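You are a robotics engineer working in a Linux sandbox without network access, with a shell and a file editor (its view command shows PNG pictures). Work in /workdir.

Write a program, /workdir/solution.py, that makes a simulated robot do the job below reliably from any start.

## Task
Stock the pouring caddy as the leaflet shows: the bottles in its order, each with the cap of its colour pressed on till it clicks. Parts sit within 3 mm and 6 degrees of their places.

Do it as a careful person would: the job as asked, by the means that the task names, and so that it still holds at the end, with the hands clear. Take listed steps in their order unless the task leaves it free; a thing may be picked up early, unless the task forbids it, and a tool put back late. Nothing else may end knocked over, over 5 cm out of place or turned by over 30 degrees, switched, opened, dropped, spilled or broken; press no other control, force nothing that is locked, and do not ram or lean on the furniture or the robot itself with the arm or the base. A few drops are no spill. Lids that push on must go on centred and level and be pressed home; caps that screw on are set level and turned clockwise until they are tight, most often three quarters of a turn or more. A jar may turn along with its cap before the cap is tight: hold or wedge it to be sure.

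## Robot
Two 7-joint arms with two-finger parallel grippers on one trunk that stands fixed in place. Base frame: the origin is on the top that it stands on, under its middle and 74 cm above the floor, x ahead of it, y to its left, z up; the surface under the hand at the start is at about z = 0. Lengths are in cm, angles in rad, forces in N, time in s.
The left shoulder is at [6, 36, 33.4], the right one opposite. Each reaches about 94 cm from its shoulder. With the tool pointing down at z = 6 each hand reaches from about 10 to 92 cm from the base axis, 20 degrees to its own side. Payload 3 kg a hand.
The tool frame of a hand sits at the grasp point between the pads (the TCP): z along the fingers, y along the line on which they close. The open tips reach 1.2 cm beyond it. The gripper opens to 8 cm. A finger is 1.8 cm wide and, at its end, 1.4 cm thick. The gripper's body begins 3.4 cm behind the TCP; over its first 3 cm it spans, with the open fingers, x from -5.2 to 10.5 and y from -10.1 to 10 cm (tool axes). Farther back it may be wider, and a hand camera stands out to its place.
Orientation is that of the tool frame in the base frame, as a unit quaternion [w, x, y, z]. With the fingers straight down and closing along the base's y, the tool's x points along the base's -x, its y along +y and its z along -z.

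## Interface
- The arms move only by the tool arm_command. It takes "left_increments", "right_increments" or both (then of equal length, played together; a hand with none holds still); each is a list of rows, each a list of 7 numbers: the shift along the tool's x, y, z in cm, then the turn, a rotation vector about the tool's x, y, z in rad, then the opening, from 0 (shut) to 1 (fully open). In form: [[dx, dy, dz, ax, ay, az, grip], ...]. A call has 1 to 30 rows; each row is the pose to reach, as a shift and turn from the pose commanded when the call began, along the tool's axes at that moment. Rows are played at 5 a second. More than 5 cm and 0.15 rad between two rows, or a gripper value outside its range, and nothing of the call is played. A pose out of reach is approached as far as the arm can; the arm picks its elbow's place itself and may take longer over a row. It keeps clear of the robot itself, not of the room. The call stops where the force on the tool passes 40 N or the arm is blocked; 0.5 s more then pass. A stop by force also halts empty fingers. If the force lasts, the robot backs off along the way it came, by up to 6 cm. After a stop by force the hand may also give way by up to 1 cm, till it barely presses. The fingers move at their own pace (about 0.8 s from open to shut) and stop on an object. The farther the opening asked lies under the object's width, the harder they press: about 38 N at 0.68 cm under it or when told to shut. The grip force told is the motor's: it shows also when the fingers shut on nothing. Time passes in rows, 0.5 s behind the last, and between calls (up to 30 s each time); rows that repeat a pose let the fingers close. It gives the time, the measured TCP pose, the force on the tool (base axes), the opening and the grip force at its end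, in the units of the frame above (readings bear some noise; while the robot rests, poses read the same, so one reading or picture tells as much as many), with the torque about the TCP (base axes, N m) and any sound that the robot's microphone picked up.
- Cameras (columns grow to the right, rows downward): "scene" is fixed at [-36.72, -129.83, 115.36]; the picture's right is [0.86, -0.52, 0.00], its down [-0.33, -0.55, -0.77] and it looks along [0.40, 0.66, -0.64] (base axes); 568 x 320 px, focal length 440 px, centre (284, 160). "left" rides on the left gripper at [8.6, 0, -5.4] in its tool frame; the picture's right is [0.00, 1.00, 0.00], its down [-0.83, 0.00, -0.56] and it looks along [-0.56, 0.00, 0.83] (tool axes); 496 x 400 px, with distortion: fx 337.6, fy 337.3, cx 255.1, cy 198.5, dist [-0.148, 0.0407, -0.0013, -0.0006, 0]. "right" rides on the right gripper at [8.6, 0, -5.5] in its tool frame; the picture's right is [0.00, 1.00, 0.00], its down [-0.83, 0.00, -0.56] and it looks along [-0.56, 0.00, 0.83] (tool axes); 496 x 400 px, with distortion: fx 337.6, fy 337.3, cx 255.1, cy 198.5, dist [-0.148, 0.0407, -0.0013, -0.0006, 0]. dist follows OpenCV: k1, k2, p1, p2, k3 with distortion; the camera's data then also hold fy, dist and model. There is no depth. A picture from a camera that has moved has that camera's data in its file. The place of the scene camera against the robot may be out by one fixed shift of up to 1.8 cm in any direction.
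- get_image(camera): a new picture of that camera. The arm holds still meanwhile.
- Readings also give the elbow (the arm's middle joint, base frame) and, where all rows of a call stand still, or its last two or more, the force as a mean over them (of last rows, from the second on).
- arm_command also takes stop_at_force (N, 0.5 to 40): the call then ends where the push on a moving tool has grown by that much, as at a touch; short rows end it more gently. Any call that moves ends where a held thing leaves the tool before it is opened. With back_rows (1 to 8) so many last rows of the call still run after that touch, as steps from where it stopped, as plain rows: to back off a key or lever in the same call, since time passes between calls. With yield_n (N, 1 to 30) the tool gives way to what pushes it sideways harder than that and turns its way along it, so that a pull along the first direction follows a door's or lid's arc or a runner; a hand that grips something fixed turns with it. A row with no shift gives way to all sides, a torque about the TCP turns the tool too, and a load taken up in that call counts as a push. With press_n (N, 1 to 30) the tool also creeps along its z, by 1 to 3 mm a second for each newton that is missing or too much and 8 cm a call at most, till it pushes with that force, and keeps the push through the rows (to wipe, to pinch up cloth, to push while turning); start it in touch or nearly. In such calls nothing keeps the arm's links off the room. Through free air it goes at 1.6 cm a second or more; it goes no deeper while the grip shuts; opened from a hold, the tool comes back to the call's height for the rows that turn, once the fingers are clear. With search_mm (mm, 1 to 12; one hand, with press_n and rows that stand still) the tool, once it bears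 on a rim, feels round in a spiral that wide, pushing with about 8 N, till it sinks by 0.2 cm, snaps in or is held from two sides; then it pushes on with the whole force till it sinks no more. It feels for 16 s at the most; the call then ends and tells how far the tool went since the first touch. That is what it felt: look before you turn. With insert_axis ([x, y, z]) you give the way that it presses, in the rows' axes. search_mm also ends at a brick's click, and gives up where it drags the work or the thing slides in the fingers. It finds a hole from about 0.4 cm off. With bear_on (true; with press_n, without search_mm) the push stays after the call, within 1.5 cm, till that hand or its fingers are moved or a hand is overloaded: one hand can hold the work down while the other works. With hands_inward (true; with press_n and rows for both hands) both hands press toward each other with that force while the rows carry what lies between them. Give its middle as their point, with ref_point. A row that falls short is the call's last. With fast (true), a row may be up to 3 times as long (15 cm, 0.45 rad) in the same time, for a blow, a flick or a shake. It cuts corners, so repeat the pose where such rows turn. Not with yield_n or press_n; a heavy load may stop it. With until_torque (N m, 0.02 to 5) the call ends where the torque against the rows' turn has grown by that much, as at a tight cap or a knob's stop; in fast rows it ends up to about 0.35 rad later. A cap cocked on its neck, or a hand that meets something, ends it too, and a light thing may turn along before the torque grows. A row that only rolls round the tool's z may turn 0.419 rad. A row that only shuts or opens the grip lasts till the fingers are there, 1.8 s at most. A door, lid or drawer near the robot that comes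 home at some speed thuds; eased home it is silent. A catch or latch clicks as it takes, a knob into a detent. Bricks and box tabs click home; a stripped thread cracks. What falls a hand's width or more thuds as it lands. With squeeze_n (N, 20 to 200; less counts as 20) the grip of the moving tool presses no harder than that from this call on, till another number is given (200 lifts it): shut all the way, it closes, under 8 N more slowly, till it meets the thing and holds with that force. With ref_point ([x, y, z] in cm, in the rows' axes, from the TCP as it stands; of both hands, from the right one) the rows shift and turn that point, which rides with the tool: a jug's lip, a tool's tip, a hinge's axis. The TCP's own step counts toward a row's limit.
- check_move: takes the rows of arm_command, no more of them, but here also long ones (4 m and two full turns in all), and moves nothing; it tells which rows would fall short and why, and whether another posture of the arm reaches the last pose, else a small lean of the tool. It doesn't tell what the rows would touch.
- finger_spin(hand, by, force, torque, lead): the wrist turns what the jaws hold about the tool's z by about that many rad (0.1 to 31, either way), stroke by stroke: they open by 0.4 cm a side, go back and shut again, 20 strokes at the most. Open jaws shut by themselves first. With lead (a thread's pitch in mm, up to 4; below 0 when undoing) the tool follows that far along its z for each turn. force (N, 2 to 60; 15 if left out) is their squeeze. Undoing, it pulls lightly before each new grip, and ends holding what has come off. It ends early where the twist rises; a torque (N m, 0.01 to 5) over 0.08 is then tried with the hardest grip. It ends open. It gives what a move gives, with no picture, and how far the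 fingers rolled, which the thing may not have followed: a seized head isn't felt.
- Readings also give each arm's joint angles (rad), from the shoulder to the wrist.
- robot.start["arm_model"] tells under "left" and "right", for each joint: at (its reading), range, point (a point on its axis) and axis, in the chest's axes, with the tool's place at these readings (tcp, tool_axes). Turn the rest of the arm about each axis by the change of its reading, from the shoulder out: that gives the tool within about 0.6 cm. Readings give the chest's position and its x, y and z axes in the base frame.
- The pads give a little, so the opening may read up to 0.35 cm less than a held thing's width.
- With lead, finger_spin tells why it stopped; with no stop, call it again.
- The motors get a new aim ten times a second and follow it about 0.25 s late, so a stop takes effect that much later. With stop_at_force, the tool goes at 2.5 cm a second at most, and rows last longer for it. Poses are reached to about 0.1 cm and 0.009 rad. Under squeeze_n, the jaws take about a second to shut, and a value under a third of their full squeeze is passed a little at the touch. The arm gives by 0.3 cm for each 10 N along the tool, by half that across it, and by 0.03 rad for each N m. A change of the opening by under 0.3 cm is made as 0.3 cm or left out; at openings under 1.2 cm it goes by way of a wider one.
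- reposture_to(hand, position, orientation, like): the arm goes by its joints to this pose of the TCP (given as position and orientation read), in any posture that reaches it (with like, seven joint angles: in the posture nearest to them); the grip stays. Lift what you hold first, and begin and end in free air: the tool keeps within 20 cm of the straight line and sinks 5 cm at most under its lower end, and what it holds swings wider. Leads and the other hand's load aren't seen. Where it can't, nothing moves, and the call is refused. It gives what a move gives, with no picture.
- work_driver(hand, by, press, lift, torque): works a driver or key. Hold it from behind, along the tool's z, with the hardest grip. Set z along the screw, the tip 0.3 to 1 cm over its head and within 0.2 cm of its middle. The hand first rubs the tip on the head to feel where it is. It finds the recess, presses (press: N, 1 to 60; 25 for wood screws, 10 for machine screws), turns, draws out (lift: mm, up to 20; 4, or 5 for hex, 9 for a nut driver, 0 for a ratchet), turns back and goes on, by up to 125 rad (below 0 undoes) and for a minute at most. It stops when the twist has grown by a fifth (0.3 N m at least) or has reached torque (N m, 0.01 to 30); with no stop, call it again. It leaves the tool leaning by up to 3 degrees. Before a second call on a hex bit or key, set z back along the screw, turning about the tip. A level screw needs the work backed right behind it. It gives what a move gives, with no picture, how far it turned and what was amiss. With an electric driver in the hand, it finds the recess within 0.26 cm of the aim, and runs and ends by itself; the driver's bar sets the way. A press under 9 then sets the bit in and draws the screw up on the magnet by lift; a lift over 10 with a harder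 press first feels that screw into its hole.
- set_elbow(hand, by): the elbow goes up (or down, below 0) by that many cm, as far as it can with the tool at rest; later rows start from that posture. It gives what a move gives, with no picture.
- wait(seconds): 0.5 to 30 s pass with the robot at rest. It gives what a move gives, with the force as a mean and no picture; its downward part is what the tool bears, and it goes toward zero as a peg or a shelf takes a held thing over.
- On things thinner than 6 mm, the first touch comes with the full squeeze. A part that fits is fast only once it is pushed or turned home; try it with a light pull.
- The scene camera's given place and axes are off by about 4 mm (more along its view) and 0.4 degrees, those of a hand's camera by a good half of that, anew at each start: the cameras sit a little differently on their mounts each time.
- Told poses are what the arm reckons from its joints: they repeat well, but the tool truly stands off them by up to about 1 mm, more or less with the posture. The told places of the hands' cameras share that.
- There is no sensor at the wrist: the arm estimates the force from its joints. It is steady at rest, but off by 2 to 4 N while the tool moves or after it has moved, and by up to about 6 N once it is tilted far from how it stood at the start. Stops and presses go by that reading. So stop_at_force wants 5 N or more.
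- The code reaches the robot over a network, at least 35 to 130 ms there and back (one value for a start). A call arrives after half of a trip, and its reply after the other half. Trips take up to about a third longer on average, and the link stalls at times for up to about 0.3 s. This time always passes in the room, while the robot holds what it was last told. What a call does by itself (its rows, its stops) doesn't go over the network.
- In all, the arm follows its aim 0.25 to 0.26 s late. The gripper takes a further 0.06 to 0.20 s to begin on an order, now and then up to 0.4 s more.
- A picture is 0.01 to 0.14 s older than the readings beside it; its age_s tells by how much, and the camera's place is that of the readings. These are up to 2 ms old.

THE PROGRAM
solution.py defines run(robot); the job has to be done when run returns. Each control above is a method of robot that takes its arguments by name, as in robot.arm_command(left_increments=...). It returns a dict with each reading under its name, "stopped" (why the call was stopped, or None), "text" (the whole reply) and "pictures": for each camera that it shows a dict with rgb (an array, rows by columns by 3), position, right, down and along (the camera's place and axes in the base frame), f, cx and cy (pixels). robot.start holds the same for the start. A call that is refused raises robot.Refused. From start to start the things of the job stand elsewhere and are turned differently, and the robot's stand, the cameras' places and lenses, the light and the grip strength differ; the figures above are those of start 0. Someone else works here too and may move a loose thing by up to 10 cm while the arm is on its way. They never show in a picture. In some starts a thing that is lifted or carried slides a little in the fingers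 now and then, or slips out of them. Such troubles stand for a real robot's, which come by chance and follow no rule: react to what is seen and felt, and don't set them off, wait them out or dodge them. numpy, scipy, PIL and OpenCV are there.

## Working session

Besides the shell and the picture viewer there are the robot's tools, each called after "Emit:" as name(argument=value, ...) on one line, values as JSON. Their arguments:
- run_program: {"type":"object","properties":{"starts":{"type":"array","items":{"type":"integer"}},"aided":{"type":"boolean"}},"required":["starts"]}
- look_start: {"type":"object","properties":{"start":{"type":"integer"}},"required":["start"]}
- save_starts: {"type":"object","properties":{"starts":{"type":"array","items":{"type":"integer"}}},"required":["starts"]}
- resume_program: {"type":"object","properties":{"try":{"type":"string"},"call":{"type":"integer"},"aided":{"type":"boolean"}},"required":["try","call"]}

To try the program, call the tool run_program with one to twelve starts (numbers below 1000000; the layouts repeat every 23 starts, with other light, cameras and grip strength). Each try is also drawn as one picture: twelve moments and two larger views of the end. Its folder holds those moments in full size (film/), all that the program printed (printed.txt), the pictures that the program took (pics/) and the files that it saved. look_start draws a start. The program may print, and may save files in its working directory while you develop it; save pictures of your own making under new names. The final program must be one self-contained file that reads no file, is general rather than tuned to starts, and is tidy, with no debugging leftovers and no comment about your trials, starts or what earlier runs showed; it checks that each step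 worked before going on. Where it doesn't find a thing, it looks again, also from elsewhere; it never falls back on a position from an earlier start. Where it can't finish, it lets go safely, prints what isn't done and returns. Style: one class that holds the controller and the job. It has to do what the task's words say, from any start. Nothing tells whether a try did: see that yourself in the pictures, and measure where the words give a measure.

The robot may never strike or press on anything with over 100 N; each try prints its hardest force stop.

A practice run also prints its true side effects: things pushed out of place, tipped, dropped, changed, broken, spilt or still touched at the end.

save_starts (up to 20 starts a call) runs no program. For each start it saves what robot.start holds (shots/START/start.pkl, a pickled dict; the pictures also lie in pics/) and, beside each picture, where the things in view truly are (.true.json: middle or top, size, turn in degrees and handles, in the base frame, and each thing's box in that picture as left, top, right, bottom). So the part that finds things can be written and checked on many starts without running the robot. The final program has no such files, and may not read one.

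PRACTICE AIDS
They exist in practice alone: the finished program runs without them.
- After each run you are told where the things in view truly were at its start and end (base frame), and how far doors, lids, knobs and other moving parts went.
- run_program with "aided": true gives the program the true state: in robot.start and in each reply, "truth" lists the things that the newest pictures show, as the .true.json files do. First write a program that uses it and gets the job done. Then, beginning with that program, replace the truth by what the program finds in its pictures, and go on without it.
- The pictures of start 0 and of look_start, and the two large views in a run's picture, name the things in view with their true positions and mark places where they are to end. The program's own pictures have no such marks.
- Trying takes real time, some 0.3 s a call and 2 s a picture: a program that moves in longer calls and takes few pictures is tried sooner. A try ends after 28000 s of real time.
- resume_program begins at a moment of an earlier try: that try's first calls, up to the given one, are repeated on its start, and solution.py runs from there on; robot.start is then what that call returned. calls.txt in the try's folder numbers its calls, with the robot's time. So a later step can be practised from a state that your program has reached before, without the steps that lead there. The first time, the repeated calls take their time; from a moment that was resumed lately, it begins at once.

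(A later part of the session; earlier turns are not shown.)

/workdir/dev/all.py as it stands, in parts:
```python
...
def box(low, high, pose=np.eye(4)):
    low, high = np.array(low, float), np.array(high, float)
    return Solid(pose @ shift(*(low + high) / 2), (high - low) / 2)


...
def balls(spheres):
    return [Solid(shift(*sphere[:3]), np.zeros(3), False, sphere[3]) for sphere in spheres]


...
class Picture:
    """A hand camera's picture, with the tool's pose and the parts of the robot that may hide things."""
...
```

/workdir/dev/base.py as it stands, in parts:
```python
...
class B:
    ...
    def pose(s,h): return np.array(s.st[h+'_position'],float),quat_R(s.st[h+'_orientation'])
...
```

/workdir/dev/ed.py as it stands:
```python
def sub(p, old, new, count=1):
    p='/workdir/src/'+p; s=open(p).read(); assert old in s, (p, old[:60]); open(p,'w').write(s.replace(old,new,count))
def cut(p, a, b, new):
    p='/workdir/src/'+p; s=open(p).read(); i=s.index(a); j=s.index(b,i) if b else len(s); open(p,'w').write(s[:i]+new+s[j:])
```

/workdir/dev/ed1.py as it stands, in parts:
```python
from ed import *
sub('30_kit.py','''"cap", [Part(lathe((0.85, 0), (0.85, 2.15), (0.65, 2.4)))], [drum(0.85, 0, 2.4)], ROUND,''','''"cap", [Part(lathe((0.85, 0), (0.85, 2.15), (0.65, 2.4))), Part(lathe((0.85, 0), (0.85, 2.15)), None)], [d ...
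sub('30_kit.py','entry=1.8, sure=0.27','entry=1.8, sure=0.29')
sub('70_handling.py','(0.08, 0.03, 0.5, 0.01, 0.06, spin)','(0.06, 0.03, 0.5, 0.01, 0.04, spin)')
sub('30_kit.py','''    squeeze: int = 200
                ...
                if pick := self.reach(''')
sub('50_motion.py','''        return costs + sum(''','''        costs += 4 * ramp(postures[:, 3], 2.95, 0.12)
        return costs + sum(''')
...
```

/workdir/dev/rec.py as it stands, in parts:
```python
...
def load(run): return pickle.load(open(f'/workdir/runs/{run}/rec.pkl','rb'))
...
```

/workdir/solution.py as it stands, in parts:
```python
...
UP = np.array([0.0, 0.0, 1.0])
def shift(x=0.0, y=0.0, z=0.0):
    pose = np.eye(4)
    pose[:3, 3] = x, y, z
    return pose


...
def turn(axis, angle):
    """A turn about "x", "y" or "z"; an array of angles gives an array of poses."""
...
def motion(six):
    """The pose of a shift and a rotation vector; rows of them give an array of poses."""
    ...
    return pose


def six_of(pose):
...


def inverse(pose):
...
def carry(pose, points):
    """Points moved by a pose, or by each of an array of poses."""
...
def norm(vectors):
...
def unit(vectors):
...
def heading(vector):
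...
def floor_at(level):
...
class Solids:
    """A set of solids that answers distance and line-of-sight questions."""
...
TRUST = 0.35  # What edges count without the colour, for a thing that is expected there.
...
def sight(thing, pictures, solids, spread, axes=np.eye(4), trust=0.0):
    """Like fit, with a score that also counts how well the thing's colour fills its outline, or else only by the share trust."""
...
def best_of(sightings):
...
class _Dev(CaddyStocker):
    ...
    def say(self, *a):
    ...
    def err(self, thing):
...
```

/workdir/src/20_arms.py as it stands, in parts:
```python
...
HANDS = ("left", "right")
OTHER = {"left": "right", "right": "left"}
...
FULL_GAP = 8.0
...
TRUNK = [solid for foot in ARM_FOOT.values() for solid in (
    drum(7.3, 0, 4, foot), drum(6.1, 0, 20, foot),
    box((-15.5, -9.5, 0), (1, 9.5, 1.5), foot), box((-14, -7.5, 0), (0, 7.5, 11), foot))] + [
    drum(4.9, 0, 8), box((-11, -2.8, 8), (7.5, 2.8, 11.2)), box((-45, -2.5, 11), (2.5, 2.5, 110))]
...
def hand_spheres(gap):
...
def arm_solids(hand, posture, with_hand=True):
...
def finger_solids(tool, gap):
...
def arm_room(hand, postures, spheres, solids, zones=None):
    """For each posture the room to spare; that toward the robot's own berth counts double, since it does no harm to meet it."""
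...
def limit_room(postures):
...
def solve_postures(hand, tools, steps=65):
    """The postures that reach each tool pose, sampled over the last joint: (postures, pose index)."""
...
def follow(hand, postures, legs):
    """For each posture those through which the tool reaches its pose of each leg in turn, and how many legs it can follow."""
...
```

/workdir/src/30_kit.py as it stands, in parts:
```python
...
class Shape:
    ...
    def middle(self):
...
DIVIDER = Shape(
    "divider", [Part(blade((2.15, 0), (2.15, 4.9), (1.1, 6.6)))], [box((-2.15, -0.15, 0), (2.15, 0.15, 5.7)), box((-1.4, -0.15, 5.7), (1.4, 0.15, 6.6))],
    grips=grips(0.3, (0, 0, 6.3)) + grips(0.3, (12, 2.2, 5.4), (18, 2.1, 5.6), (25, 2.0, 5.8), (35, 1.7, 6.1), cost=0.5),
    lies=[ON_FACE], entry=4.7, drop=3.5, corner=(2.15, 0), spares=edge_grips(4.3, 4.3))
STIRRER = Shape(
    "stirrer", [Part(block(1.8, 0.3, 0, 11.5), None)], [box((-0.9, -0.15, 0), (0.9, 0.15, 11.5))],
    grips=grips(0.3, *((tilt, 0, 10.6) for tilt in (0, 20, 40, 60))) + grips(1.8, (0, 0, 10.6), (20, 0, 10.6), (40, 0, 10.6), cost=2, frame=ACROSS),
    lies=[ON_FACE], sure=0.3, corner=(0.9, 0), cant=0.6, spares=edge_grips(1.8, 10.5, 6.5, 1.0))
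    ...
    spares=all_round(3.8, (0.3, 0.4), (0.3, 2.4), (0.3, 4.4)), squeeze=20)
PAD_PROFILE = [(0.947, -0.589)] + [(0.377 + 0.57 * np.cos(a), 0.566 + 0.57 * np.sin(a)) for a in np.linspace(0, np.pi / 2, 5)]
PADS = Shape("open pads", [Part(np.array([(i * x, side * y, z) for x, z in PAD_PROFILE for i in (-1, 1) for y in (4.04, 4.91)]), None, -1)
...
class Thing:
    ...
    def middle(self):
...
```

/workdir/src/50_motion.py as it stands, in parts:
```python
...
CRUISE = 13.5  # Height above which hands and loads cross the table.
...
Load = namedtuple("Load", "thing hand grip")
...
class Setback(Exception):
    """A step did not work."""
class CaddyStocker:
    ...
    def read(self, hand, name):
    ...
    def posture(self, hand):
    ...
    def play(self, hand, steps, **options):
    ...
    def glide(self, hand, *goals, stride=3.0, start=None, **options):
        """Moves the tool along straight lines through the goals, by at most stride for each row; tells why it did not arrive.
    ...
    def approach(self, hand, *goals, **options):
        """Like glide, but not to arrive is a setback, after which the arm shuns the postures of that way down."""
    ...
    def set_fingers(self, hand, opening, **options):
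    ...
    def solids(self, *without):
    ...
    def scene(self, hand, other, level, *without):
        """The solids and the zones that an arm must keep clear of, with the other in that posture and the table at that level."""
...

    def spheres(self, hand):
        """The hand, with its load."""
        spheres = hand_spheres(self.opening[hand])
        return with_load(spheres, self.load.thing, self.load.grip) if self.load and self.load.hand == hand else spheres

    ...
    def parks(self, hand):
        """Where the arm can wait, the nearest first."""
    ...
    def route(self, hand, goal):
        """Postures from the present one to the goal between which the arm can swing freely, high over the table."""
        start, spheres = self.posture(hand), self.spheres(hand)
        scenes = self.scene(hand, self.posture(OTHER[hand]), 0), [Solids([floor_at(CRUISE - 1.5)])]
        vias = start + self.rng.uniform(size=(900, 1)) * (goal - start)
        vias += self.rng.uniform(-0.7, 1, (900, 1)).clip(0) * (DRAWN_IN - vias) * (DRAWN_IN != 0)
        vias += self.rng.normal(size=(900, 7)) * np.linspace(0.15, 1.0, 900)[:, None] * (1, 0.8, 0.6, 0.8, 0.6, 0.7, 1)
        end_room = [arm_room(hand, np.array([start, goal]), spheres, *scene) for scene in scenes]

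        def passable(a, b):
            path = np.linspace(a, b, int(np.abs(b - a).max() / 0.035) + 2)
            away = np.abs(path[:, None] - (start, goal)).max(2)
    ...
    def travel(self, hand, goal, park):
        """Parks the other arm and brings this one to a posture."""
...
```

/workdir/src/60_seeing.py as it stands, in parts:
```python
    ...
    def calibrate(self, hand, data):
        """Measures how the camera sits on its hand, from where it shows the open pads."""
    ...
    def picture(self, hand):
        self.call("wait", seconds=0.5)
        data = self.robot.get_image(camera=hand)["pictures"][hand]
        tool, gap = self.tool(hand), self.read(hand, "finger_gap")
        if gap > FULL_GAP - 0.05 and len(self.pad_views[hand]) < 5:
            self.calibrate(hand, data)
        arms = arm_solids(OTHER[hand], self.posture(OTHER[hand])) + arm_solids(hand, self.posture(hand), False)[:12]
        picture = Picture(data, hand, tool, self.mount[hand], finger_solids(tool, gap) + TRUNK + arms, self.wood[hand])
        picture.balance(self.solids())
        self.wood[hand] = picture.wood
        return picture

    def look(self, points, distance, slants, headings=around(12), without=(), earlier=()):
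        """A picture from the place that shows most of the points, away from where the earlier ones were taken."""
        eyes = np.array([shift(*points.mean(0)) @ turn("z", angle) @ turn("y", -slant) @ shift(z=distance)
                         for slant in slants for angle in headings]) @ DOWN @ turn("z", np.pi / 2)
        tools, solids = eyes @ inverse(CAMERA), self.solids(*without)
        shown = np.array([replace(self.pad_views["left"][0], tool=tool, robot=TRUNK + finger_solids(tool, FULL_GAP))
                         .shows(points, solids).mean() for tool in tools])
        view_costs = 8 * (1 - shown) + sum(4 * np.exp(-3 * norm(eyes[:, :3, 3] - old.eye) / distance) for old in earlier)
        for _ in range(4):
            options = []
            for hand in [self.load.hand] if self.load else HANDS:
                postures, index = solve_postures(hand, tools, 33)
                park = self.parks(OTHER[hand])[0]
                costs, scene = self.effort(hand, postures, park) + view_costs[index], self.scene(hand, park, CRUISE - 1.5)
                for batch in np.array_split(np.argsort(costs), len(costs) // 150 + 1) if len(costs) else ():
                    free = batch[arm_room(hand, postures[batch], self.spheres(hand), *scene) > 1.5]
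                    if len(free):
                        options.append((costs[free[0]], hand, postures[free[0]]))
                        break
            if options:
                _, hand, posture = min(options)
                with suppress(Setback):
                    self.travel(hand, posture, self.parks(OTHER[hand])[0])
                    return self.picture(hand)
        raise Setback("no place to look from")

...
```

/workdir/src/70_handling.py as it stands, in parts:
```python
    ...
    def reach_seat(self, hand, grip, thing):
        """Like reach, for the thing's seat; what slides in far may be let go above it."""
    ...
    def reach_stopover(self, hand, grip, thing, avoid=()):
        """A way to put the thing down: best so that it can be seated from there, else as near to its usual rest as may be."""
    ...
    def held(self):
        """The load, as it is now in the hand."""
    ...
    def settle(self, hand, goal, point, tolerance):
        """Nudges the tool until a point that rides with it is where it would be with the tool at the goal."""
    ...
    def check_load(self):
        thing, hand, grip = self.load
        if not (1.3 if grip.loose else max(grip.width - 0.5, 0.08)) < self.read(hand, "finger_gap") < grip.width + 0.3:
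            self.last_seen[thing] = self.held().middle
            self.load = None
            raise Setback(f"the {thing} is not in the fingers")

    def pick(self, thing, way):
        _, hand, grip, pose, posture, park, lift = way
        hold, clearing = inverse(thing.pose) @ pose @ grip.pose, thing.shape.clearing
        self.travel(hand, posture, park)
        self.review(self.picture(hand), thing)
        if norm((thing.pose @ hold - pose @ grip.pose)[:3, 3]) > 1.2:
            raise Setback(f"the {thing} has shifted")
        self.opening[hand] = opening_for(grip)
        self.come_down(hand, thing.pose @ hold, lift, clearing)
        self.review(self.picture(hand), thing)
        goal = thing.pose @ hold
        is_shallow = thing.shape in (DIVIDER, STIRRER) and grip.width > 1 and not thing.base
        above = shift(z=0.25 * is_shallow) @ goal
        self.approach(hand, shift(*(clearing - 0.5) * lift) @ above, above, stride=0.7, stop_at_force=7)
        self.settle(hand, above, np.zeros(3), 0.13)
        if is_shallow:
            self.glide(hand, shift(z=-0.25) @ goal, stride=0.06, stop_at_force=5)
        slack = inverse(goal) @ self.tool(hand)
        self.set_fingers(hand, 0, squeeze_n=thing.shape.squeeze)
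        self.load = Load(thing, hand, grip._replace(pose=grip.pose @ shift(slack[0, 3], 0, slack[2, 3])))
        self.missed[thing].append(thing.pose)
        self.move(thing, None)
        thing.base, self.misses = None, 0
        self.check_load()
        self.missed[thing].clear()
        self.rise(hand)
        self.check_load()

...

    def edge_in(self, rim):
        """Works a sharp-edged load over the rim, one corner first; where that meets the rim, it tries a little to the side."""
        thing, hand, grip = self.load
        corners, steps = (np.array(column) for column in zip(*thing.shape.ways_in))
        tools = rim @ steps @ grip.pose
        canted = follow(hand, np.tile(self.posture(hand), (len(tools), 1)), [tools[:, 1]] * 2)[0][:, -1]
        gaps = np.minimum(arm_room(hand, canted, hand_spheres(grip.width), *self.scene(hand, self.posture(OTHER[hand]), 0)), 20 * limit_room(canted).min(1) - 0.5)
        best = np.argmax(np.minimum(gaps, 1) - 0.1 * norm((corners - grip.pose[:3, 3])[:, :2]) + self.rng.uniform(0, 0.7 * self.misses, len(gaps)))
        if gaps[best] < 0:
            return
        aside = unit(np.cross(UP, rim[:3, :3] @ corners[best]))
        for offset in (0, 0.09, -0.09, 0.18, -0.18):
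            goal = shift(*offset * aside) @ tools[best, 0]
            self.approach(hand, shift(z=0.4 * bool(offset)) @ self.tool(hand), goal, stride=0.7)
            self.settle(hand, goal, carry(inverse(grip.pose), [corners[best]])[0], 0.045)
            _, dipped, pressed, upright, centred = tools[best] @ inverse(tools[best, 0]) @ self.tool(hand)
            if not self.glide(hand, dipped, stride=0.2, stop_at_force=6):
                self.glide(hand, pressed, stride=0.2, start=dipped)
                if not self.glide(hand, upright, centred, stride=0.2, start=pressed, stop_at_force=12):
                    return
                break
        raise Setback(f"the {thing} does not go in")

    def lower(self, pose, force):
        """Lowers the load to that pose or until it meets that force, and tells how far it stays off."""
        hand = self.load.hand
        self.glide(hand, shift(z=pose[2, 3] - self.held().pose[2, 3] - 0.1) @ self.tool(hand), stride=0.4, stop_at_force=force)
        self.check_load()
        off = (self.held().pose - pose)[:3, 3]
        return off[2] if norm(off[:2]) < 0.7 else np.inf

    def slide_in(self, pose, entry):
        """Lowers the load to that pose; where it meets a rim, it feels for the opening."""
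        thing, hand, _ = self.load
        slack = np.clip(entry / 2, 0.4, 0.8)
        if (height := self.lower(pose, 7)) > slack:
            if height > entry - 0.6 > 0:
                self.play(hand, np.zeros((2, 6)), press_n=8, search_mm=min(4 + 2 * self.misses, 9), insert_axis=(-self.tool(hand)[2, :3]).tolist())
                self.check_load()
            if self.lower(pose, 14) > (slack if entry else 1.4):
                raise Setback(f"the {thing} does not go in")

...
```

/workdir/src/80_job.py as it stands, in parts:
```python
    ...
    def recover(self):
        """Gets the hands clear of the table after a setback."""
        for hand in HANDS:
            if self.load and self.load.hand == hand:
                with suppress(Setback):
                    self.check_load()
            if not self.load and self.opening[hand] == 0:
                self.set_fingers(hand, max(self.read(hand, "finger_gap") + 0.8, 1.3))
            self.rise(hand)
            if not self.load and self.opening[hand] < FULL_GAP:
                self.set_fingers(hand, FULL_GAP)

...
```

```bash
cd /workdir; grep -n "birch stirrer" runs/018_start9/log.txt | grep "==" | head; awk '/== .*birch stirrer/{f=1} /inspect/{f=0} f' runs/018_start9/log.txt | grep -v "resight\|TEXT" | cut -c1-190 | head -70
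```

```text
332:== [803] t=1296 real=1586 birch stirrer
346:== [836] t=1345 real=1656 birch stirrer
360:== [872] t=1408 real=1743 birch stirrer
371:== [887] t=1429 real=1780 birch stirrer
380:== [899] t=1459 real=1858 birch stirrer
400:== [930] t=1495 real=1920 birch stirrer
== [803] t=1296 real=1586 birch stirrer
  [803] pick birch stirrer [39.98 45.59  6.25] left lean 40 w1.8 cost 6.9 q[-2.29  1.18  1.74  2.59 -0.5   1.22 -1.55] cpu 0.6
  [813] settle x0 miss [-0.02  0.11 -0.03] rot [ 0.1  -0.19 -0.21] birch stirrer err [-0.03  0.   -0.04] tilt 2
  [815] put seat [25.06 34.26  1.1 ] cost 6.3 q[-1.89  1.34  1.92  2.75 -0.59  1.89 -2.14]
  [819] aim [0.71 0.71] gap 1.79 dgrip [-0.01 -0.   -0.02] [ 0.02 -0.02 -0.05] dhost [0. 0. 0.] birch stirrer err [-0.06  0.04  0.09] tilt 1 brown caddy err [-0.02 -0.08  0.  ] tilt 0
  [822] aim [0.68 0.68] gap 1.79 dgrip [-0.   -0.   -0.01] [ 0.    0.03 -0.02] dhost [0.11 0.09 0.  ] birch stirrer err [-0.03 -0.01  0.04] tilt 1 brown caddy err [0.09 0.01 0.  ] tilt 0
  [827] settle x3 miss [-0.04  0.02  0.  ] rot [-0.23  0.31  0.05] 
  [828] edge at [-0.22 -0.02 -0.09] [ 0.3 18.9  0.1] lag [ 0.01 -0.06  0.01] F [-0.37  0.62  1.  ]
  [829] edge at [ 0.14 -0.03 -0.02] [ 0.3 19.4  0. ] lag [-0.13 -0.07  0.08] F [-2.23  1.7   1.6 ]
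  [830] edge at [ 0.06 -0.04 -0.84] [-0.  -0.4  0.2] lag [ 0.04 -0.08  0.  ] F [ 2.47  1.39 -0.3 ]
  [831] STOP arm_command: stopped in row 4 (left hand): touch
  [831] release at [-0.04 -0.02  0.07] F [ 2.8 -1.4  0.4]
  [836] seated birch stirrer True [0.34 0.25 0.  ] [-0.06 -0.09 -0.01 -1.71  1.26 -0.12] birch stirrer err [ 0.09  0.06 -0.05] tilt 0
== [836] t=1345 real=1656 birch stirrer
  [836] pick birch stirrer [39.77 40.6   6.25] right lean 20 w1.8 cost 5.0 q[ 1.12  0.9   0.02  1.02  0.15  0.9  -0.47] cpu 1.1
  [851] settle x0 miss [-0.01 -0.04 -0.05] rot [ 0.06 -0.16  0.25] birch stirrer err [ 0.04 -0.   -0.09] tilt 2
  [853] put seat [21.49 34.2   1.1 ] cost 10.6 q[ 0.61  1.02  1.1   1.25 -0.53  1.37 -1.61]
  [859] aim [0.6  0.65] gap 1.73 dgrip [0. 0. 0.] [-0.03  0.33 -0.  ] dhost [ 0.04 -0.05  0.  ] birch stirrer err [ 0.01 -0.01 -0.06] tilt 1 brown caddy err [ 0.13 -0.04  0.  ] tilt 0
  [862] aim [0.5  0.56] gap 1.73 dgrip [-0.  0. -0.] [-0.04 -0.13  0.01] dhost [ 0.09 -0.    0.  ] birch stirrer err [ 0.02 -0.06 -0.11] tilt 1 brown caddy err [ 0.22 -0.04  0.  ] tilt 0
  [868] settle x4 miss [ 0.01 -0.04  0.05] rot [-0.06 -0.26 -0.39] 
  [869] edge at [-0.28 -0.02  0.04] [-0.2 19.2  0.4] lag [ 0.   -0.01  0.18] F [0.74 0.87 2.2 ]
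  [870] edge at [ 0.09 -0.02  0.04] [-0.3 19.5  0.4] lag [-0.13 -0.01  0.18] F [-1.32 -0.54  3.  ]
  [871] STOP arm_command: stopped in row 17 (right hand): touch
  [871] edge at [ 0.11  0.08 -0.13] [-0.2 -0.3  0.1] lag [0.13 0.1  0.76] F [ 1.95 -1.19  0.5 ]
birch stirrer: the birch stirrer does not go in
== [872] t=1408 real=1743 birch stirrer
  [872] put seat [21.6  34.15  1.1 ] cost 10.6 q[ 0.61  1.03  1.1   1.25 -0.53  1.36 -1.61]
  [875] aim [0.6  0.65] gap 1.73 dgrip [ 0. -0.  0.] [ 0.1   0.11 -0.05] dhost [-0.02 -0.01  0.  ] birch stirrer err [ 0.04 -0.02 -0.1 ] tilt 1 brown caddy err [ 0.2  -0.05  0.  ] tilt 0
  [878] aim [0.51 0.59] gap 1.73 dgrip [-0.  0.  0.] [-0.   -0.12  0.01] dhost [ 0.04 -0.01  0.  ] birch stirrer err [ 0.06  0.03 -0.06] tilt 1 brown caddy err [ 0.23 -0.05  0.  ] tilt 0
  [883] settle x3 miss [ 0.03 -0.01  0.07] rot [ 0.12  0.35 -0.  ] 
  [884] edge at [-0.26 -0.07  0.07] [ 0.3 19.2 -0.1] lag [-0.   -0.04  0.23] F [ 0.35 -1.41  4.3 ]
  [885] edge at [ 0.15 -0.03  0.03] [ 0.2 19.6 -0. ] lag [-0.09  0.01  0.19] F [-1.84 -1.03  3.7 ]
  [886] SHORT [-0.19  0.03 -0.75 -0.   -0.    0.  ] [ 0.64  1.11  0.98  1.32 -0.56  1.19 -1.63]
  [886] edge at [ 0.1   0.01 -0.13] [ 0.1 -0.2 -0.1] lag [0.09 0.04 0.77] F [ 3.91 -2.45 12.1 ]
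birch stirrer: the birch stirrer does not go in
  [887] SHORT [ 0.16  0.07  0.69  0.01  0.   -0.  ] [ 0.62  0.99  1.04  1.28 -0.48  1.32 -1.62]
== [887] t=1429 real=1780 birch stirrer
  [887] put seat [21.51 34.17  1.1 ] cost 11.2 q[ 0.62  1.01  1.08  1.25 -0.51  1.36 -1.61]
  [890] aim [0.6  0.64] gap 1.73 dgrip [-0.  0. -0.] [ 0.04 -0.07 -0.  ] dhost [-0.05 -0.01  0.  ] birch stirrer err [ 0.07 -0.03 -0.11] tilt 1 brown caddy err [ 0.19 -0.07  0.  ] tilt 0
  [893] aim [0.51 0.54] gap 1.73 dgrip [-0.  0.  0.] [ 0.   -0.11  0.  ] dhost [-0.    0.03  0.  ] birch stirrer err [ 0.02 -0.03 -0.  ] tilt 1 brown caddy err [ 0.18 -0.04  0.  ] tilt 0
  [895] settle x1 miss [0.01 0.03 0.01] rot [ 0.02 -0.16  0.09] 
  [896] STOP arm_command: stopped in row 4 (right hand): touch
  [898] STOP arm_command: stopped in row 4 (right hand): touch
birch stirrer: the birch stirrer does not go in
== [899] t=1459 real=1858 birch stirrer
  [899] put seat [21.49 34.17  1.1 ] cost 10.3 q[ 0.62  1.01  1.08  1.25 -0.51  1.36 -1.61]
  [902] aim [0.56 0.6 ] gap 1.73 dgrip [0. 0. 0.] [-0.88  0.93  0.33] dhost [-0.01 -0.   -0.  ] birch stirrer err [ 0.04 -0.02 -0.05] tilt 3 brown caddy err [ 0.17 -0.04  0.  ] tilt 0
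  [905] aim [0.48 0.65] gap 1.73 dgrip [-0.07 -0.01 -0.15] [ 0.04 -0.78  0.  ] dhost [ 0.02 -0.    0.  ] birch stirrer err [-0.08 -0.01  0.08] tilt 2 brown caddy err [ 0.2  -0.04  0.  ] tilt
  [908] settle x1 miss [-0.04 -0.01  0.05] rot [-0.27 -0.11 -0.27] 
  [909] STOP arm_command: stopped in row 4 (right hand): touch
  [909] edge at [-0.23  0.06  0.18] [ 0.1 18.9  0.3] lag [0.02 0.03 0.32] F [-1.72 -0.43  0.8 ]
  [914] settle x4 miss [-0.09 -0.02  0.04] rot [ 0.29 -0.25  0.12] 
  [915] STOP arm_command: stopped in row 4 (right hand): touch
  [915] edge at [-0.21  0.17  0.17] [-0.2 19.2 -0.1] lag [ 0.05 -0.01  0.3 ] F [ 0.27 -0.71  0.3 ]
  [917] settle x1 miss [-0.01 -0.04 -0.06] rot [ 0.17 -0.26  0.14] 
  [918] STOP arm_command: stopped in row 4 (right hand): touch
  [918] edge at [-0.25 -0.01  0.18] [-0.2 19.3 -0.2] lag [0.03 0.07 0.22] F [ 0.12 -2.11 -0.4 ]
  [923] settle x4 miss [ 0.01 -0.05 -0.  ] rot [-0.25  0.3   0.01] 
  [924] STOP arm_command: stopped in row 4 (right hand): touch
  [924] edge at [-0.27  0.22  0.18] [ 0.3 18.9  0. ] lag [0.03 0.05 0.28] F [ 0.46 -1.02 -1.1 ]
  [928] settle x3 miss [ 0.03  0.01 -0.01] rot [ 0.17 -0.26  0.14] 
  [929] STOP arm_command: stopped in row 4 (right hand): touch
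  [929] edge at [-0.23 -0.18  0.18] [-0.3 19.2 -0.1] lag [0.01 0.03 0.27] F [ 0.08 -0.6  -0.2 ]
birch stirrer: the birch stirrer does not go in
== [930] t=1495 real=1920 birch stirrer
  [930] put seat [21.5  34.17  1.1 ] cost 12.1 q[ 0.6   1.02  1.1   1.27 -0.53  1.34 -1.61]
  [934] aim [0.62 0.62] gap 1.73 dgrip [ 0. -0.  0.] [ 0.22  1.54 -0.13] dhost [-0.02  0.02  0.  ] birch stirrer err [0.07 0.01 0.12] tilt 2 brown caddy err [ 0.18 -0.02  0.  ] tilt 0
  [937] aim [0.57 0.63] gap 1.73 dgrip [-0.01 -0.   -0.01] [ 0.01 -0.16  0.01] dhost [ 0.01 -0.06  0.  ] birch stirrer err [0.11 0.01 0.12] tilt 1 brown caddy err [ 0.19 -0.08  0.  ] tilt 0
  [943] settle x4 miss [0.04 0.05 0.05] rot [ 0.23 -0.05  0.11] 
  [944] STOP arm_command: stopped in row 4 (right hand): touch
```

```bash
cd /workdir; cat dev/ed.py; grep -n "^def \|^class \|^[A-Z_]* = " src/10_geometry.py src/20_arms.py src/40_vision.py | cut -c1-170; sed -n '/^def sight(/,/^def /p;/^def fit(/,/^def /p;/^def clearest(/,/^def /p' src/40_vision.py
```

```text
def sub(p, old, new, count=1):
    p='/workdir/src/'+p; s=open(p).read(); assert old in s, (p, old[:60]); open(p,'w').write(s.replace(old,new,count))
def cut(p, a, b, new):
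    p='/workdir/src/'+p; s=open(p).read(); i=s.index(a); j=s.index(b,i) if b else len(s); open(p,'w').write(s[:i]+new+s[j:])
src/10_geometry.py:21:UP = np.array([0.0, 0.0, 1.0])
src/10_geometry.py:24:def shift(x=0.0, y=0.0, z=0.0):
src/10_geometry.py:30:def shifts(vectors):
src/10_geometry.py:37:def turn(axis, angle):
src/10_geometry.py:47:def motion(six):
src/10_geometry.py:55:def six_of(pose):
src/10_geometry.py:59:def inverse(pose):
src/10_geometry.py:63:def carry(pose, points):
src/10_geometry.py:68:def norm(vectors):
src/10_geometry.py:72:def unit(vectors):
src/10_geometry.py:76:def around(count):
src/10_geometry.py:80:def heading(vector):
src/10_geometry.py:84:def lean(pose):
src/10_geometry.py:93:def box(low, high, pose=np.eye(4)):
src/10_geometry.py:98:def drum(radius, low, high, pose=np.eye(4)):
src/10_geometry.py:102:def floor_at(level):
src/10_geometry.py:106:def balls(spheres):
src/10_geometry.py:110:def sphere_gap(centres, radii, others, other_radii):
src/10_geometry.py:116:class Solids:
src/20_arms.py:3:HANDS = ("left", "right")
src/20_arms.py:4:OTHER = {"left": "right", "right": "left"}
src/20_arms.py:5:ARM_FOOT = {"left": shift(6, 36, 0.1), "right": shift(6, -36, 0.1)}
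src/20_arms.py:7:LINK_STEPS = [shift(*offset) @ turn("x", twist * np.pi / 2) for offset, twist in (
src/20_arms.py:10:JOINT_SIGN = {"left": np.array([-1, 1, -1, -1, -1, -1, -1]), "right": np.array([1, 1, 1, -1, 1, -1, 1])}
src/20_arms.py:11:JOINT_ZERO = {"left": np.pi * np.array([0, 0, 0, 0, 0, 1, -0.25]), "right": np.pi * np.array([0, 0, 0, 0, 0, 1, 0.25])}
src/20_arms.py:12:TOOL_STEP = {"left": shift(z=20.72) @ turn("z", 1.25 * np.pi), "right": shift(z=20.72) @ turn("z", 0.75 * np.pi)}
src/20_arms.py:13:JOINT_LOW = np.array([-2.86, -1.72, -2.86, 0.45, -2.86, -0.57, -3.64])
src/20_arms.py:14:JOINT_HIGH = np.array([2.86, 1.72, 2.86, 3.03, 2.86, 2.45, 2.07])
src/20_arms.py:16:PARKS = np.array([[-1.3, -0.1, 0, 1.9, 0, 1.3, -0.8], [0, -0.2, -1.4, 1.9, 0, 1.3, -0.8]])
src/20_arms.py:17:DRAWN_IN = np.array([0, -0.25, 0, 2.3, 0, 1.2, 0])  # The hand is high and near, whichever way the arm points.
src/20_arms.py:18:DOWN = turn("y", np.pi)
src/20_arms.py:19:CAMERA = shift(8.57, 0, -5.54) @ turn("y", -0.5974) @ turn("z", np.pi / 2)
src/20_arms.py:20:FULL_GAP = 8.0
src/20_arms.py:23:def beads(start, end, radius, count):
src/20_arms.py:27:LINK_SPHERES = {
src/20_arms.py:35:HAND_SPHERES = np.array(
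src/20_arms.py:41:FINGER_SPHERES = np.array(
src/20_arms.py:46:TRUNK = [solid for foot in ARM_FOOT.values() for solid in (
src/20_arms.py:51:BERTH = 1.75
src/20_arms.py:52:FOOT_ZONES = [drum(8.9, 0, 14.1, foot)._replace(pad=BERTH) for foot in ARM_FOOT.values()]
src/20_arms.py:55:def link_frames(hand, postures):
src/20_arms.py:65:def tool_at(hand, posture):
src/20_arms.py:69:def link_spheres(frames, links):
src/20_arms.py:75:def finger_spheres(gap):
src/20_arms.py:80:def hand_spheres(gap):
src/20_arms.py:84:def arm_solids(hand, posture, with_hand=True):
src/20_arms.py:91:def finger_solids(tool, gap):
src/20_arms.py:96:def outer_room(frames, spheres, solids):
src/20_arms.py:101:def inner_room(frames, spheres, zones):
src/20_arms.py:111:def arm_room(hand, postures, spheres, solids, zones=None):
src/20_arms.py:117:def limit_room(postures):
src/20_arms.py:121:def solve_postures(hand, tools, steps=65):
src/20_arms.py:152:def posture_cost(postures, start):
src/20_arms.py:158:def follow(hand, postures, legs):
src/40_vision.py:4:WOOD = np.array([0.17, -0.29, 5.1])
src/40_vision.py:7:COLOURS = {
src/40_vision.py:14:MUTED = ("white", "black", "brown")
src/40_vision.py:16:WOODS = {"wood": ((0, 0), 0.12, -0.9), "birch": ((0.04, -0.02), 0.16, -1.2)}
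src/40_vision.py:17:CELL = 0.4  # Side of a cell in maps of the table.
src/40_vision.py:19:TRUST = 0.35  # What edges count without the colour, for a thing that is expected there.
src/40_vision.py:23:def tones_of(rgb):
src/40_vision.py:28:def ramp(values, middle, width):
src/40_vision.py:32:def likeness(tones, colour):
src/40_vision.py:47:def sample(image, pixels):
src/40_vision.py:55:class Picture:
src/40_vision.py:102:def disc(size):
src/40_vision.py:106:def table_grid(low, high, cell=CELL):
src/40_vision.py:110:def outline(picture, thing, solids):
src/40_vision.py:134:def edge_profiles(picture, thing, points, normals, parts, span):
src/40_vision.py:156:def fit(thing, pictures, solids, spread, axes=np.eye(4)):
src/40_vision.py:190:def sight(thing, pictures, solids, spread, axes=np.eye(4), trust=0.0):
src/40_vision.py:198:def best_of(sightings):
src/40_vision.py:202:def clearest(expected, *others):
src/40_vision.py:208:def sliding(thing, reach):
src/40_vision.py:214:def tumbling(thing, reach):
src/40_vision.py:222:def colour_mask(picture, colour):
src/40_vision.py:231:def colour_map(pictures, colour, grid, height, solids, alike=(), views=1):
src/40_vision.py:245:def best_footprints(votes, grid, corners, angles, count):
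src/40_vision.py:259:def likely_poses(thing, rest, pictures, grid, solids, alike, count):
src/40_vision.py:268:def misfit(shape, poses, solids):
src/40_vision.py:275:def tumbled_poses(thing, pictures, grid, solids, alike):
src/40_vision.py:303:def laid_down(shape, pose):
src/40_vision.py:313:def apart(shape, pose, other):
src/40_vision.py:318:def sight_fallen(thing, pictures, grid, solids, alike, doubted):
src/40_vision.py:349:def openness(picture, thing, solids):
src/40_vision.py:359:def sides(right, left):
src/40_vision.py:365:def chart_table(pictures, grid, solids):
def fit(thing, pictures, solids, spread, axes=np.eye(4)):
    """The pose in which the thing's edges match the pictures best, and how well, from 0 to 1.

    spread tells how far the present pose may be off: shifts along and turns about the axes,
    which pass through the thing's middle unless they are given with an origin of their own.
    """
    pivot = axes if axes[:3, 3].any() else shift(*thing.middle) @ axes
    spread, start, moved = np.array(spread, float), thing.pose, np.zeros(6)
    for first in (True, False, False):
        thing = replace(thing, pose=pivot @ motion(moved * spread) @ inverse(pivot) @ start)
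        nudges = [pivot @ motion(step) @ inverse(pivot) for step in 1e-3 * np.diag(spread)]
        seen = [(picture, *outline(picture, thing, solids)) for picture in pictures if picture.shows(thing.probes).any()]
        seen = [view for view in seen if len(view[1]) > 10]
        if not seen:
            return Fit(0.0, start)
        jacobian = np.vstack([np.transpose([((picture.project(carry(nudge, points)) - picture.project(points)) * normals).sum(1) * 1e3
                                            for nudge in nudges]) for picture, points, normals, _ in seen])
        span = int(np.clip(2.5 * norm(jacobian).max(), 5, 40)) if first else 5
        scores, offsets = (np.vstack(column) for column in zip(*(edge_profiles(view[0], thing, *view[1:], span) for view in seen)))
        rows, step = np.arange(len(scores)), np.zeros(6)
        if first:
            guesses = np.random.default_rng(0).normal(size=(1200, 6)) * np.linspace(0, 1.5, 1200)[:, None] * (spread > 0)
            blurred = ndimage.grey_dilation(scores, structure=-0.9 / (1 + span / 4) * np.abs(np.arange(-span // 3, span // 3 + 1))[None])
            columns = np.clip(np.rint(guesses @ jacobian.T).astype(int) + span, 0, 2 * span)
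            step = guesses[np.argmax(blurred[rows, columns].mean(1) - 0.004 * norm(guesses) ** 2)]
        for width in (2.5, 2.0, 1.5, 1.2, 1.0):
            pull = scores * np.exp(-0.5 * ((offsets - (jacobian @ step)[:, None]) / width) ** 2)
            weights, targets = pull.max(1), offsets[rows, pull.argmax(1)]
            weighted = jacobian.T * weights / 1.5 ** 2
            step = np.linalg.solve(weighted @ jacobian + np.eye(6), weighted @ targets - moved)
        moved = moved + step
    return Fit(weights.sum() / (len(weights) + 5), pivot @ motion(moved * spread) @ inverse(pivot) @ start)


def sight(thing, pictures, solids, spread, axes=np.eye(4), trust=0.0):
def sight(thing, pictures, solids, spread, axes=np.eye(4), trust=0.0):
    """Like fit, with a score that also counts how well the thing's colour fills its outline, or else only by the share trust."""
    found = fit(thing, pictures, solids, spread, axes)
    probes = carry(found.pose, thing.shape.probes)
    fill = np.concatenate([likeness(picture.tones(probes), thing.colour)[picture.shows(probes, solids)] for picture in pictures])
    return found._replace(score=found.score * (trust + (1 - trust) * fill.sum() / (len(fill) + 1)))


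def best_of(sightings):
def clearest(expected, *others):
    """The expected sighting, unless another is clearly better."""
    best = best_of(others)
    return best if best.score > 1.25 * expected.score + 0.02 else expected


def sliding(thing, reach):
```

```bash
cd /workdir; cp -r src src_ctx10; cat > /tmp/e.py <<'EOF'
from ed import *
cut('70_handling.py','    def edge_in(self, rim):','    def lower(self, pose, force):','''    def check_grip(self):
        """Lets the other hand look how a plate has swung between the pads; its own hand sees it only edge on."""
        thing, hand, grip = self.load
        tool = self.tool(hand)
        headings = heading(tool[:3, 1]) + np.add.outer((0, np.pi), np.linspace(-0.7, 0.7, 5)).ravel()
        picture = self.look(self.held().probes, 30, (0.9, 1.1, 1.3), headings, hands=[OTHER[hand]])
        found = best_of(sight(self.held(), [picture], self.solids(), (0.2, 0.1, 0.3, 0, swing, 0), tool, TRUST) for swing in (0.05, 0.15))
        if found.score > thing.shape.sure:
            moved = six_of(inverse(tool) @ found.pose @ grip.pose) * (1, 0, 1, 0, 1, 0)
            self.load = Load(thing, hand, grip._replace(pose=grip.pose @ inverse(motion(moved))))

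    def feel(self):
        """Rubs the load on the rim that it has met until it sinks into the opening."""
        hand = self.load.hand
        self.play(hand, np.zeros((2, 6)), press_n=8, search_mm=min(4 + 2 * self.misses, 9), insert_axis=(-self.tool(hand)[2, :3]).tolist())
        self.check_load()

    def edge_in(self, rim):
        """Works a sharp-edged load over the rim, one corner first."""
        thing, hand, grip = self.load
        corners, steps = (np.array(column) for column in zip(*thing.shape.ways_in))
        tools = rim @ steps @ grip.pose
        canted = follow(hand, np.tile(self.posture(hand), (len(tools), 1)), [tools[:, 1]] * 2)[0][:, -1]
        gaps = np.minimum(arm_room(hand, canted, hand_spheres(grip.width), *self.scene(hand, self.posture(OTHER[hand]), 0)), 20 * limit_room(canted).min(1) - 0.5)
        best = np.argmax(np.minimum(gaps, 1) - 0.1 * norm((corners - grip.pose[:3, 3])[:, :2]) + self.rng.uniform(0, 0.7 * self.misses, len(gaps)))
        if gaps[best] < 0:
            return
        self.approach(hand, tools[best, 0], stride=0.7)
        self.settle(hand, tools[best, 0], carry(inverse(grip.pose), [corners[best]])[0], 0.045)
        _, dipped, *later = tools[best] @ inverse(tools[best, 0]) @ self.tool(hand)
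        self.glide(hand, dipped, stride=0.2, stop_at_force=6)
        if (self.tool(hand) - dipped)[2, 3] > 0.1:
            self.feel()
            aside = unit(np.cross(UP, rim[:3, :3] @ corners[best]))
            later = shift(*aside * (aside @ (self.tool(hand) - dipped)[:3, 3])) @ later
        pressed, upright, centred = later
        if (self.tool(hand) - dipped)[2, 3] < 0.15:
            self.glide(hand, pressed, stride=0.2)
            if not self.glide(hand, upright, centred, stride=0.2, start=pressed, stop_at_force=12):
                return
        raise Setback(f"the {thing} does not go in")

''')
sub('70_handling.py','''        thing, hand, _ = self.load
        slack = np.clip(entry / 2, 0.4, 0.8)''','''        thing, slack = self.load.thing, np.clip(entry / 2, 0.4, 0.8)''')
sub('70_handling.py','''                self.play(hand, np.zeros((2, 6)), press_n=8, search_mm=min(4 + 2 * self.misses, 9), insert_axis=(-self.tool(hand)[2, :3]).tolist())
                self.check_load()
''','''                self.feel()
''')
sub('70_handling.py','''        thing, hand, grip = self.load
        seat = thing is due and self.reach_seat(hand, grip, thing)
        avoid = [] if thing is due else [due.middle]
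        if stopover := (not seat or self.misses > 2 or thing in self.unfaced) and self.reach_stopover(hand, grip, thing, avoid):''','''        if self.misses and self.load.thing.shape in PLATES and self.load.grip.width < 1:
            with suppress(Setback):
                self.check_grip()
        thing, hand, grip = self.load
        seat = thing is due and self.reach_seat(hand, grip, thing)
        avoid = [] if thing is due else [due.middle]
        is_balky = self.misses > (6 if thing.shape in PLATES else 2)
        if stopover := (not seat or is_balky or thing in self.unfaced) and self.reach_stopover(hand, grip, thing, avoid):''')
sub('60_seeing.py','without=(), earlier=()):\n        """A picture','without=(), earlier=(), hands=None):\n        """A picture')
sub('60_seeing.py','''            for hand in [self.load.hand] if self.load else HANDS:
                postures, index = solve_postures(hand, tools, 33)
                park = self.parks(OTHER[hand])[0]
''','''            for hand in hands or ([self.load.hand] if self.load else HANDS):
                postures, index = solve_postures(hand, tools, 33)
                park = self.posture(OTHER[hand]) if self.carries(OTHER[hand]) else self.parks(OTHER[hand])[0]
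''')
sub('60_seeing.py','options.append((costs[free[0]], hand, postures[free[0]]))','options.append((costs[free[0]], hand, postures[free[0]], park))')
sub('60_seeing.py','''                _, hand, posture = min(options)
                with suppress(Setback):
                    self.travel(hand, posture, self.parks(OTHER[hand])[0])''','''                _, hand, posture, park = min(options)
                with suppress(Setback):
                    self.travel(hand, posture, park)''')
sub('50_motion.py','''    def spheres(self, hand):''','''    def carries(self, hand):
        return self.load is not None and self.load.hand == hand

    def spheres(self, hand):''')
sub('50_motion.py','if self.load and self.load.hand == hand else spheres','if self.carries(hand) else spheres')
sub('50_motion.py','[Solids([floor_at(CRUISE - 1.5)])]','[Solids([floor_at(CRUISE - 1.5)] + (self.held().solids if self.carries(OTHER[hand]) else []))]')
sub('80_job.py','if self.load and self.load.hand == hand:','if self.carries(hand):')
sub('30_kit.py','PAD_PROFILE =','PLATES = (DIVIDER, STIRRER)\nPAD_PROFILE =')
import re
for f in ('60_seeing.py','70_handling.py'):
    p='/workdir/src/'+f; s=open(p).read(); s=s.replace('(DIVIDER, STIRRER)','PLATES'); open(p,'w').write(s)
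EOF
cd dev; PYTHONPATH=. python3 /tmp/e.py; cd ..; sed -n 84,95p src/20_arms.py
cat > dev/e8.py <<'EOF'

_rise, _pick, _edge, _cg = _Dev.rise, _Dev.pick, _Dev.edge_in, _Dev.check_grip
_mode, _rng = {}, None
def _m(self, thing):
    global _rng
    _rng = _rng or np.random.default_rng(int(abs(self.caddy.middle[1]) * 1000))
    return _mode.setdefault(thing, int(_rng.integers(3)) if thing.shape in PLATES else -1)
def _slip(self, hand, way):
    g = self.load.grip.width; self.opening[hand] = g + 0.7
    self.play(hand, [np.r_[self.tool(hand)[:3, :3].T @ way * k, 0, 0, 0] for k in (1, 2, 3, 3)]); self.set_fingers(hand, 0); self.say("SLIP at", self.held().middle)
def _rise2(self, hand):
    if self.load and hand in self.way_out and _m(self, self.load.thing) == 2:
        _mode[self.load.thing] = -1
        (lift, level, start, _), tool = self.way_out[hand], self.tool(hand)
        a, b = shift(*max(level - tool[2, 3], 0) * lift / lift[2]) @ tool, shift(*start - tool[:3, 3]) @ tool
        way = (b - a)[:3, 3]; self.glide(hand, a, shift(*way * _rng.uniform(0.3, 0.65)) @ a, stride=1.2)
        _slip(self, hand, unit(way) * 0.8)
    _rise(self, hand)
def _pick2(self, thing, way):
    _pick(self, thing, way)
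    if _m(self, thing) == 0 and self.load.grip.width < 1:
        _mode[thing] = -1; a = _rng.choice([-1, 1]) * _rng.uniform(0.08, 0.16); g = self.load.grip
        self.load = self.load._replace(grip=g._replace(pose=g.pose @ turn("y", a))); self.say(f"FAKE SWING {a * 57.3:.1f}")
def _edge2(self, rim):
    if _m(self, self.load.thing) in (0, 1):
        _mode[self.load.thing] = -1; d = _rng.choice([-1, 1]) * _rng.uniform(0.15, 0.3); rim = rim @ shift(y=d); self.say(f"FAKE ASIDE {d:.2f}")
    _edge(self, rim)
def _cg2(self):
    g = self.load.grip.pose; _cg(self); d = six_of(inverse(self.load.grip.pose) @ g)
    self.say(f"check_grip dgrip {d[:3]} {d[3:] * 57.3}", self.err(self.held()))
_Dev.rise, _Dev.pick, _Dev.edge_in, _Dev.check_grip = _rise2, _pick2, _edge2, _cg2
EOF
python3 dev/build.py dev only=12,13,14,18,19 exp=dev/e8.py; python3 dev/lint.py solution.py | head
```

```text
def arm_solids(hand, posture, with_hand=True):
    frames = link_frames(hand, posture)
    centres, radii = link_spheres(frames, LINK_SPHERES)
    gripper = [box((-5.3, -10.3, -18), (11, 10.3, 1.2), frames[0, 8])] if with_hand else []
    return balls(np.c_[centres[0], radii]) + gripper


def finger_solids(tool, gap):
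    return [box(low, high, tool @ turn("z", side) @ shift(y=gap / 2)) for side in (0, np.pi) for low, high in (
        ((-0.9, 0, -0.55), (0.9, 1.4, 1.2)), ((-1, 0.7, -1.6), (1, 2.3, -0.55)), ((-1.05, 0, -3.4), (1.05, 2.7, -1.6)))]


2194 lines
unused _zlib
unused _b64
unknown attrs {'states', 'FAR', 't0', 'notes'}
```

```bash
cd /workdir; grep -n "arm_solids" src/*.py dev/st.py | cut -c1-160; cat > /tmp/e.py <<'EOF'
from ed import *
sub('20_arms.py','''def arm_solids(hand, posture, with_hand=True):
''','''def arm_solids(hand, posture, ahead=1.2):
    """The links, and the gripper as a box that ends so far ahead of the TCP."""
''')
sub('20_arms.py','''    gripper = [box((-5.3, -10.3, -18), (11, 10.3, 1.2), frames[0, 8])] if with_hand else []
    return balls(np.c_[centres[0], radii]) + gripper''','''    return balls(np.c_[centres[0], radii]) + [box((-5.3, -10.3, -18), (11, 10.3, ahead), frames[0, 8])]''')
sub('60_seeing.py','''        tool, gap = self.tool(hand), self.read(hand, "finger_gap")
        if gap > FULL_GAP - 0.05 and len(self.pad_views[hand]) < 5:
            self.calibrate(hand, data)
        arms = arm_solids(OTHER[hand], self.posture(OTHER[hand])) + arm_solids(hand, self.posture(hand), False)[:12]
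        picture = Picture(data, hand, tool, self.mount[hand], finger_solids(tool, gap) + TRUNK + arms, self.wood[hand])
''','''        if self.read(hand, "finger_gap") > FULL_GAP - 0.05 and len(self.pad_views[hand]) < 5:
            self.calibrate(hand, data)
        arms = arm_solids(OTHER[hand], self.posture(OTHER[hand]), -3.4) + arm_solids(hand, self.posture(hand))[:12]
        fingers = [solid for side in HANDS for solid in finger_solids(self.tool(side), self.read(side, "finger_gap"))]
        picture = Picture(data, hand, self.tool(hand), self.mount[hand], TRUNK + arms + fingers, self.wood[hand])
''')
sub('70_handling.py','30, (0.9, 1.1, 1.3), headings','30, (1.1, 1.25, 1.4), headings')
EOF
cd dev; PYTHONPATH=. python3 /tmp/e.py; cd ..; sed -i 's/arm_solids(\(.*\), False)/arm_solids(\1)/' dev/st.py; python3 dev/build.py dev only=12,13,14,18,19 exp=dev/e8.py
```

```text
src/20_arms.py:84:def arm_solids(hand, posture, with_hand=True):
src/50_motion.py:113:        arm = arm_solids(OTHER[hand], other)
src/60_seeing.py:16:        arms = arm_solids(OTHER[hand], self.posture(OTHER[hand])) + arm_solids(hand, self.posture(hand), False)[:12]
2194 lines
```

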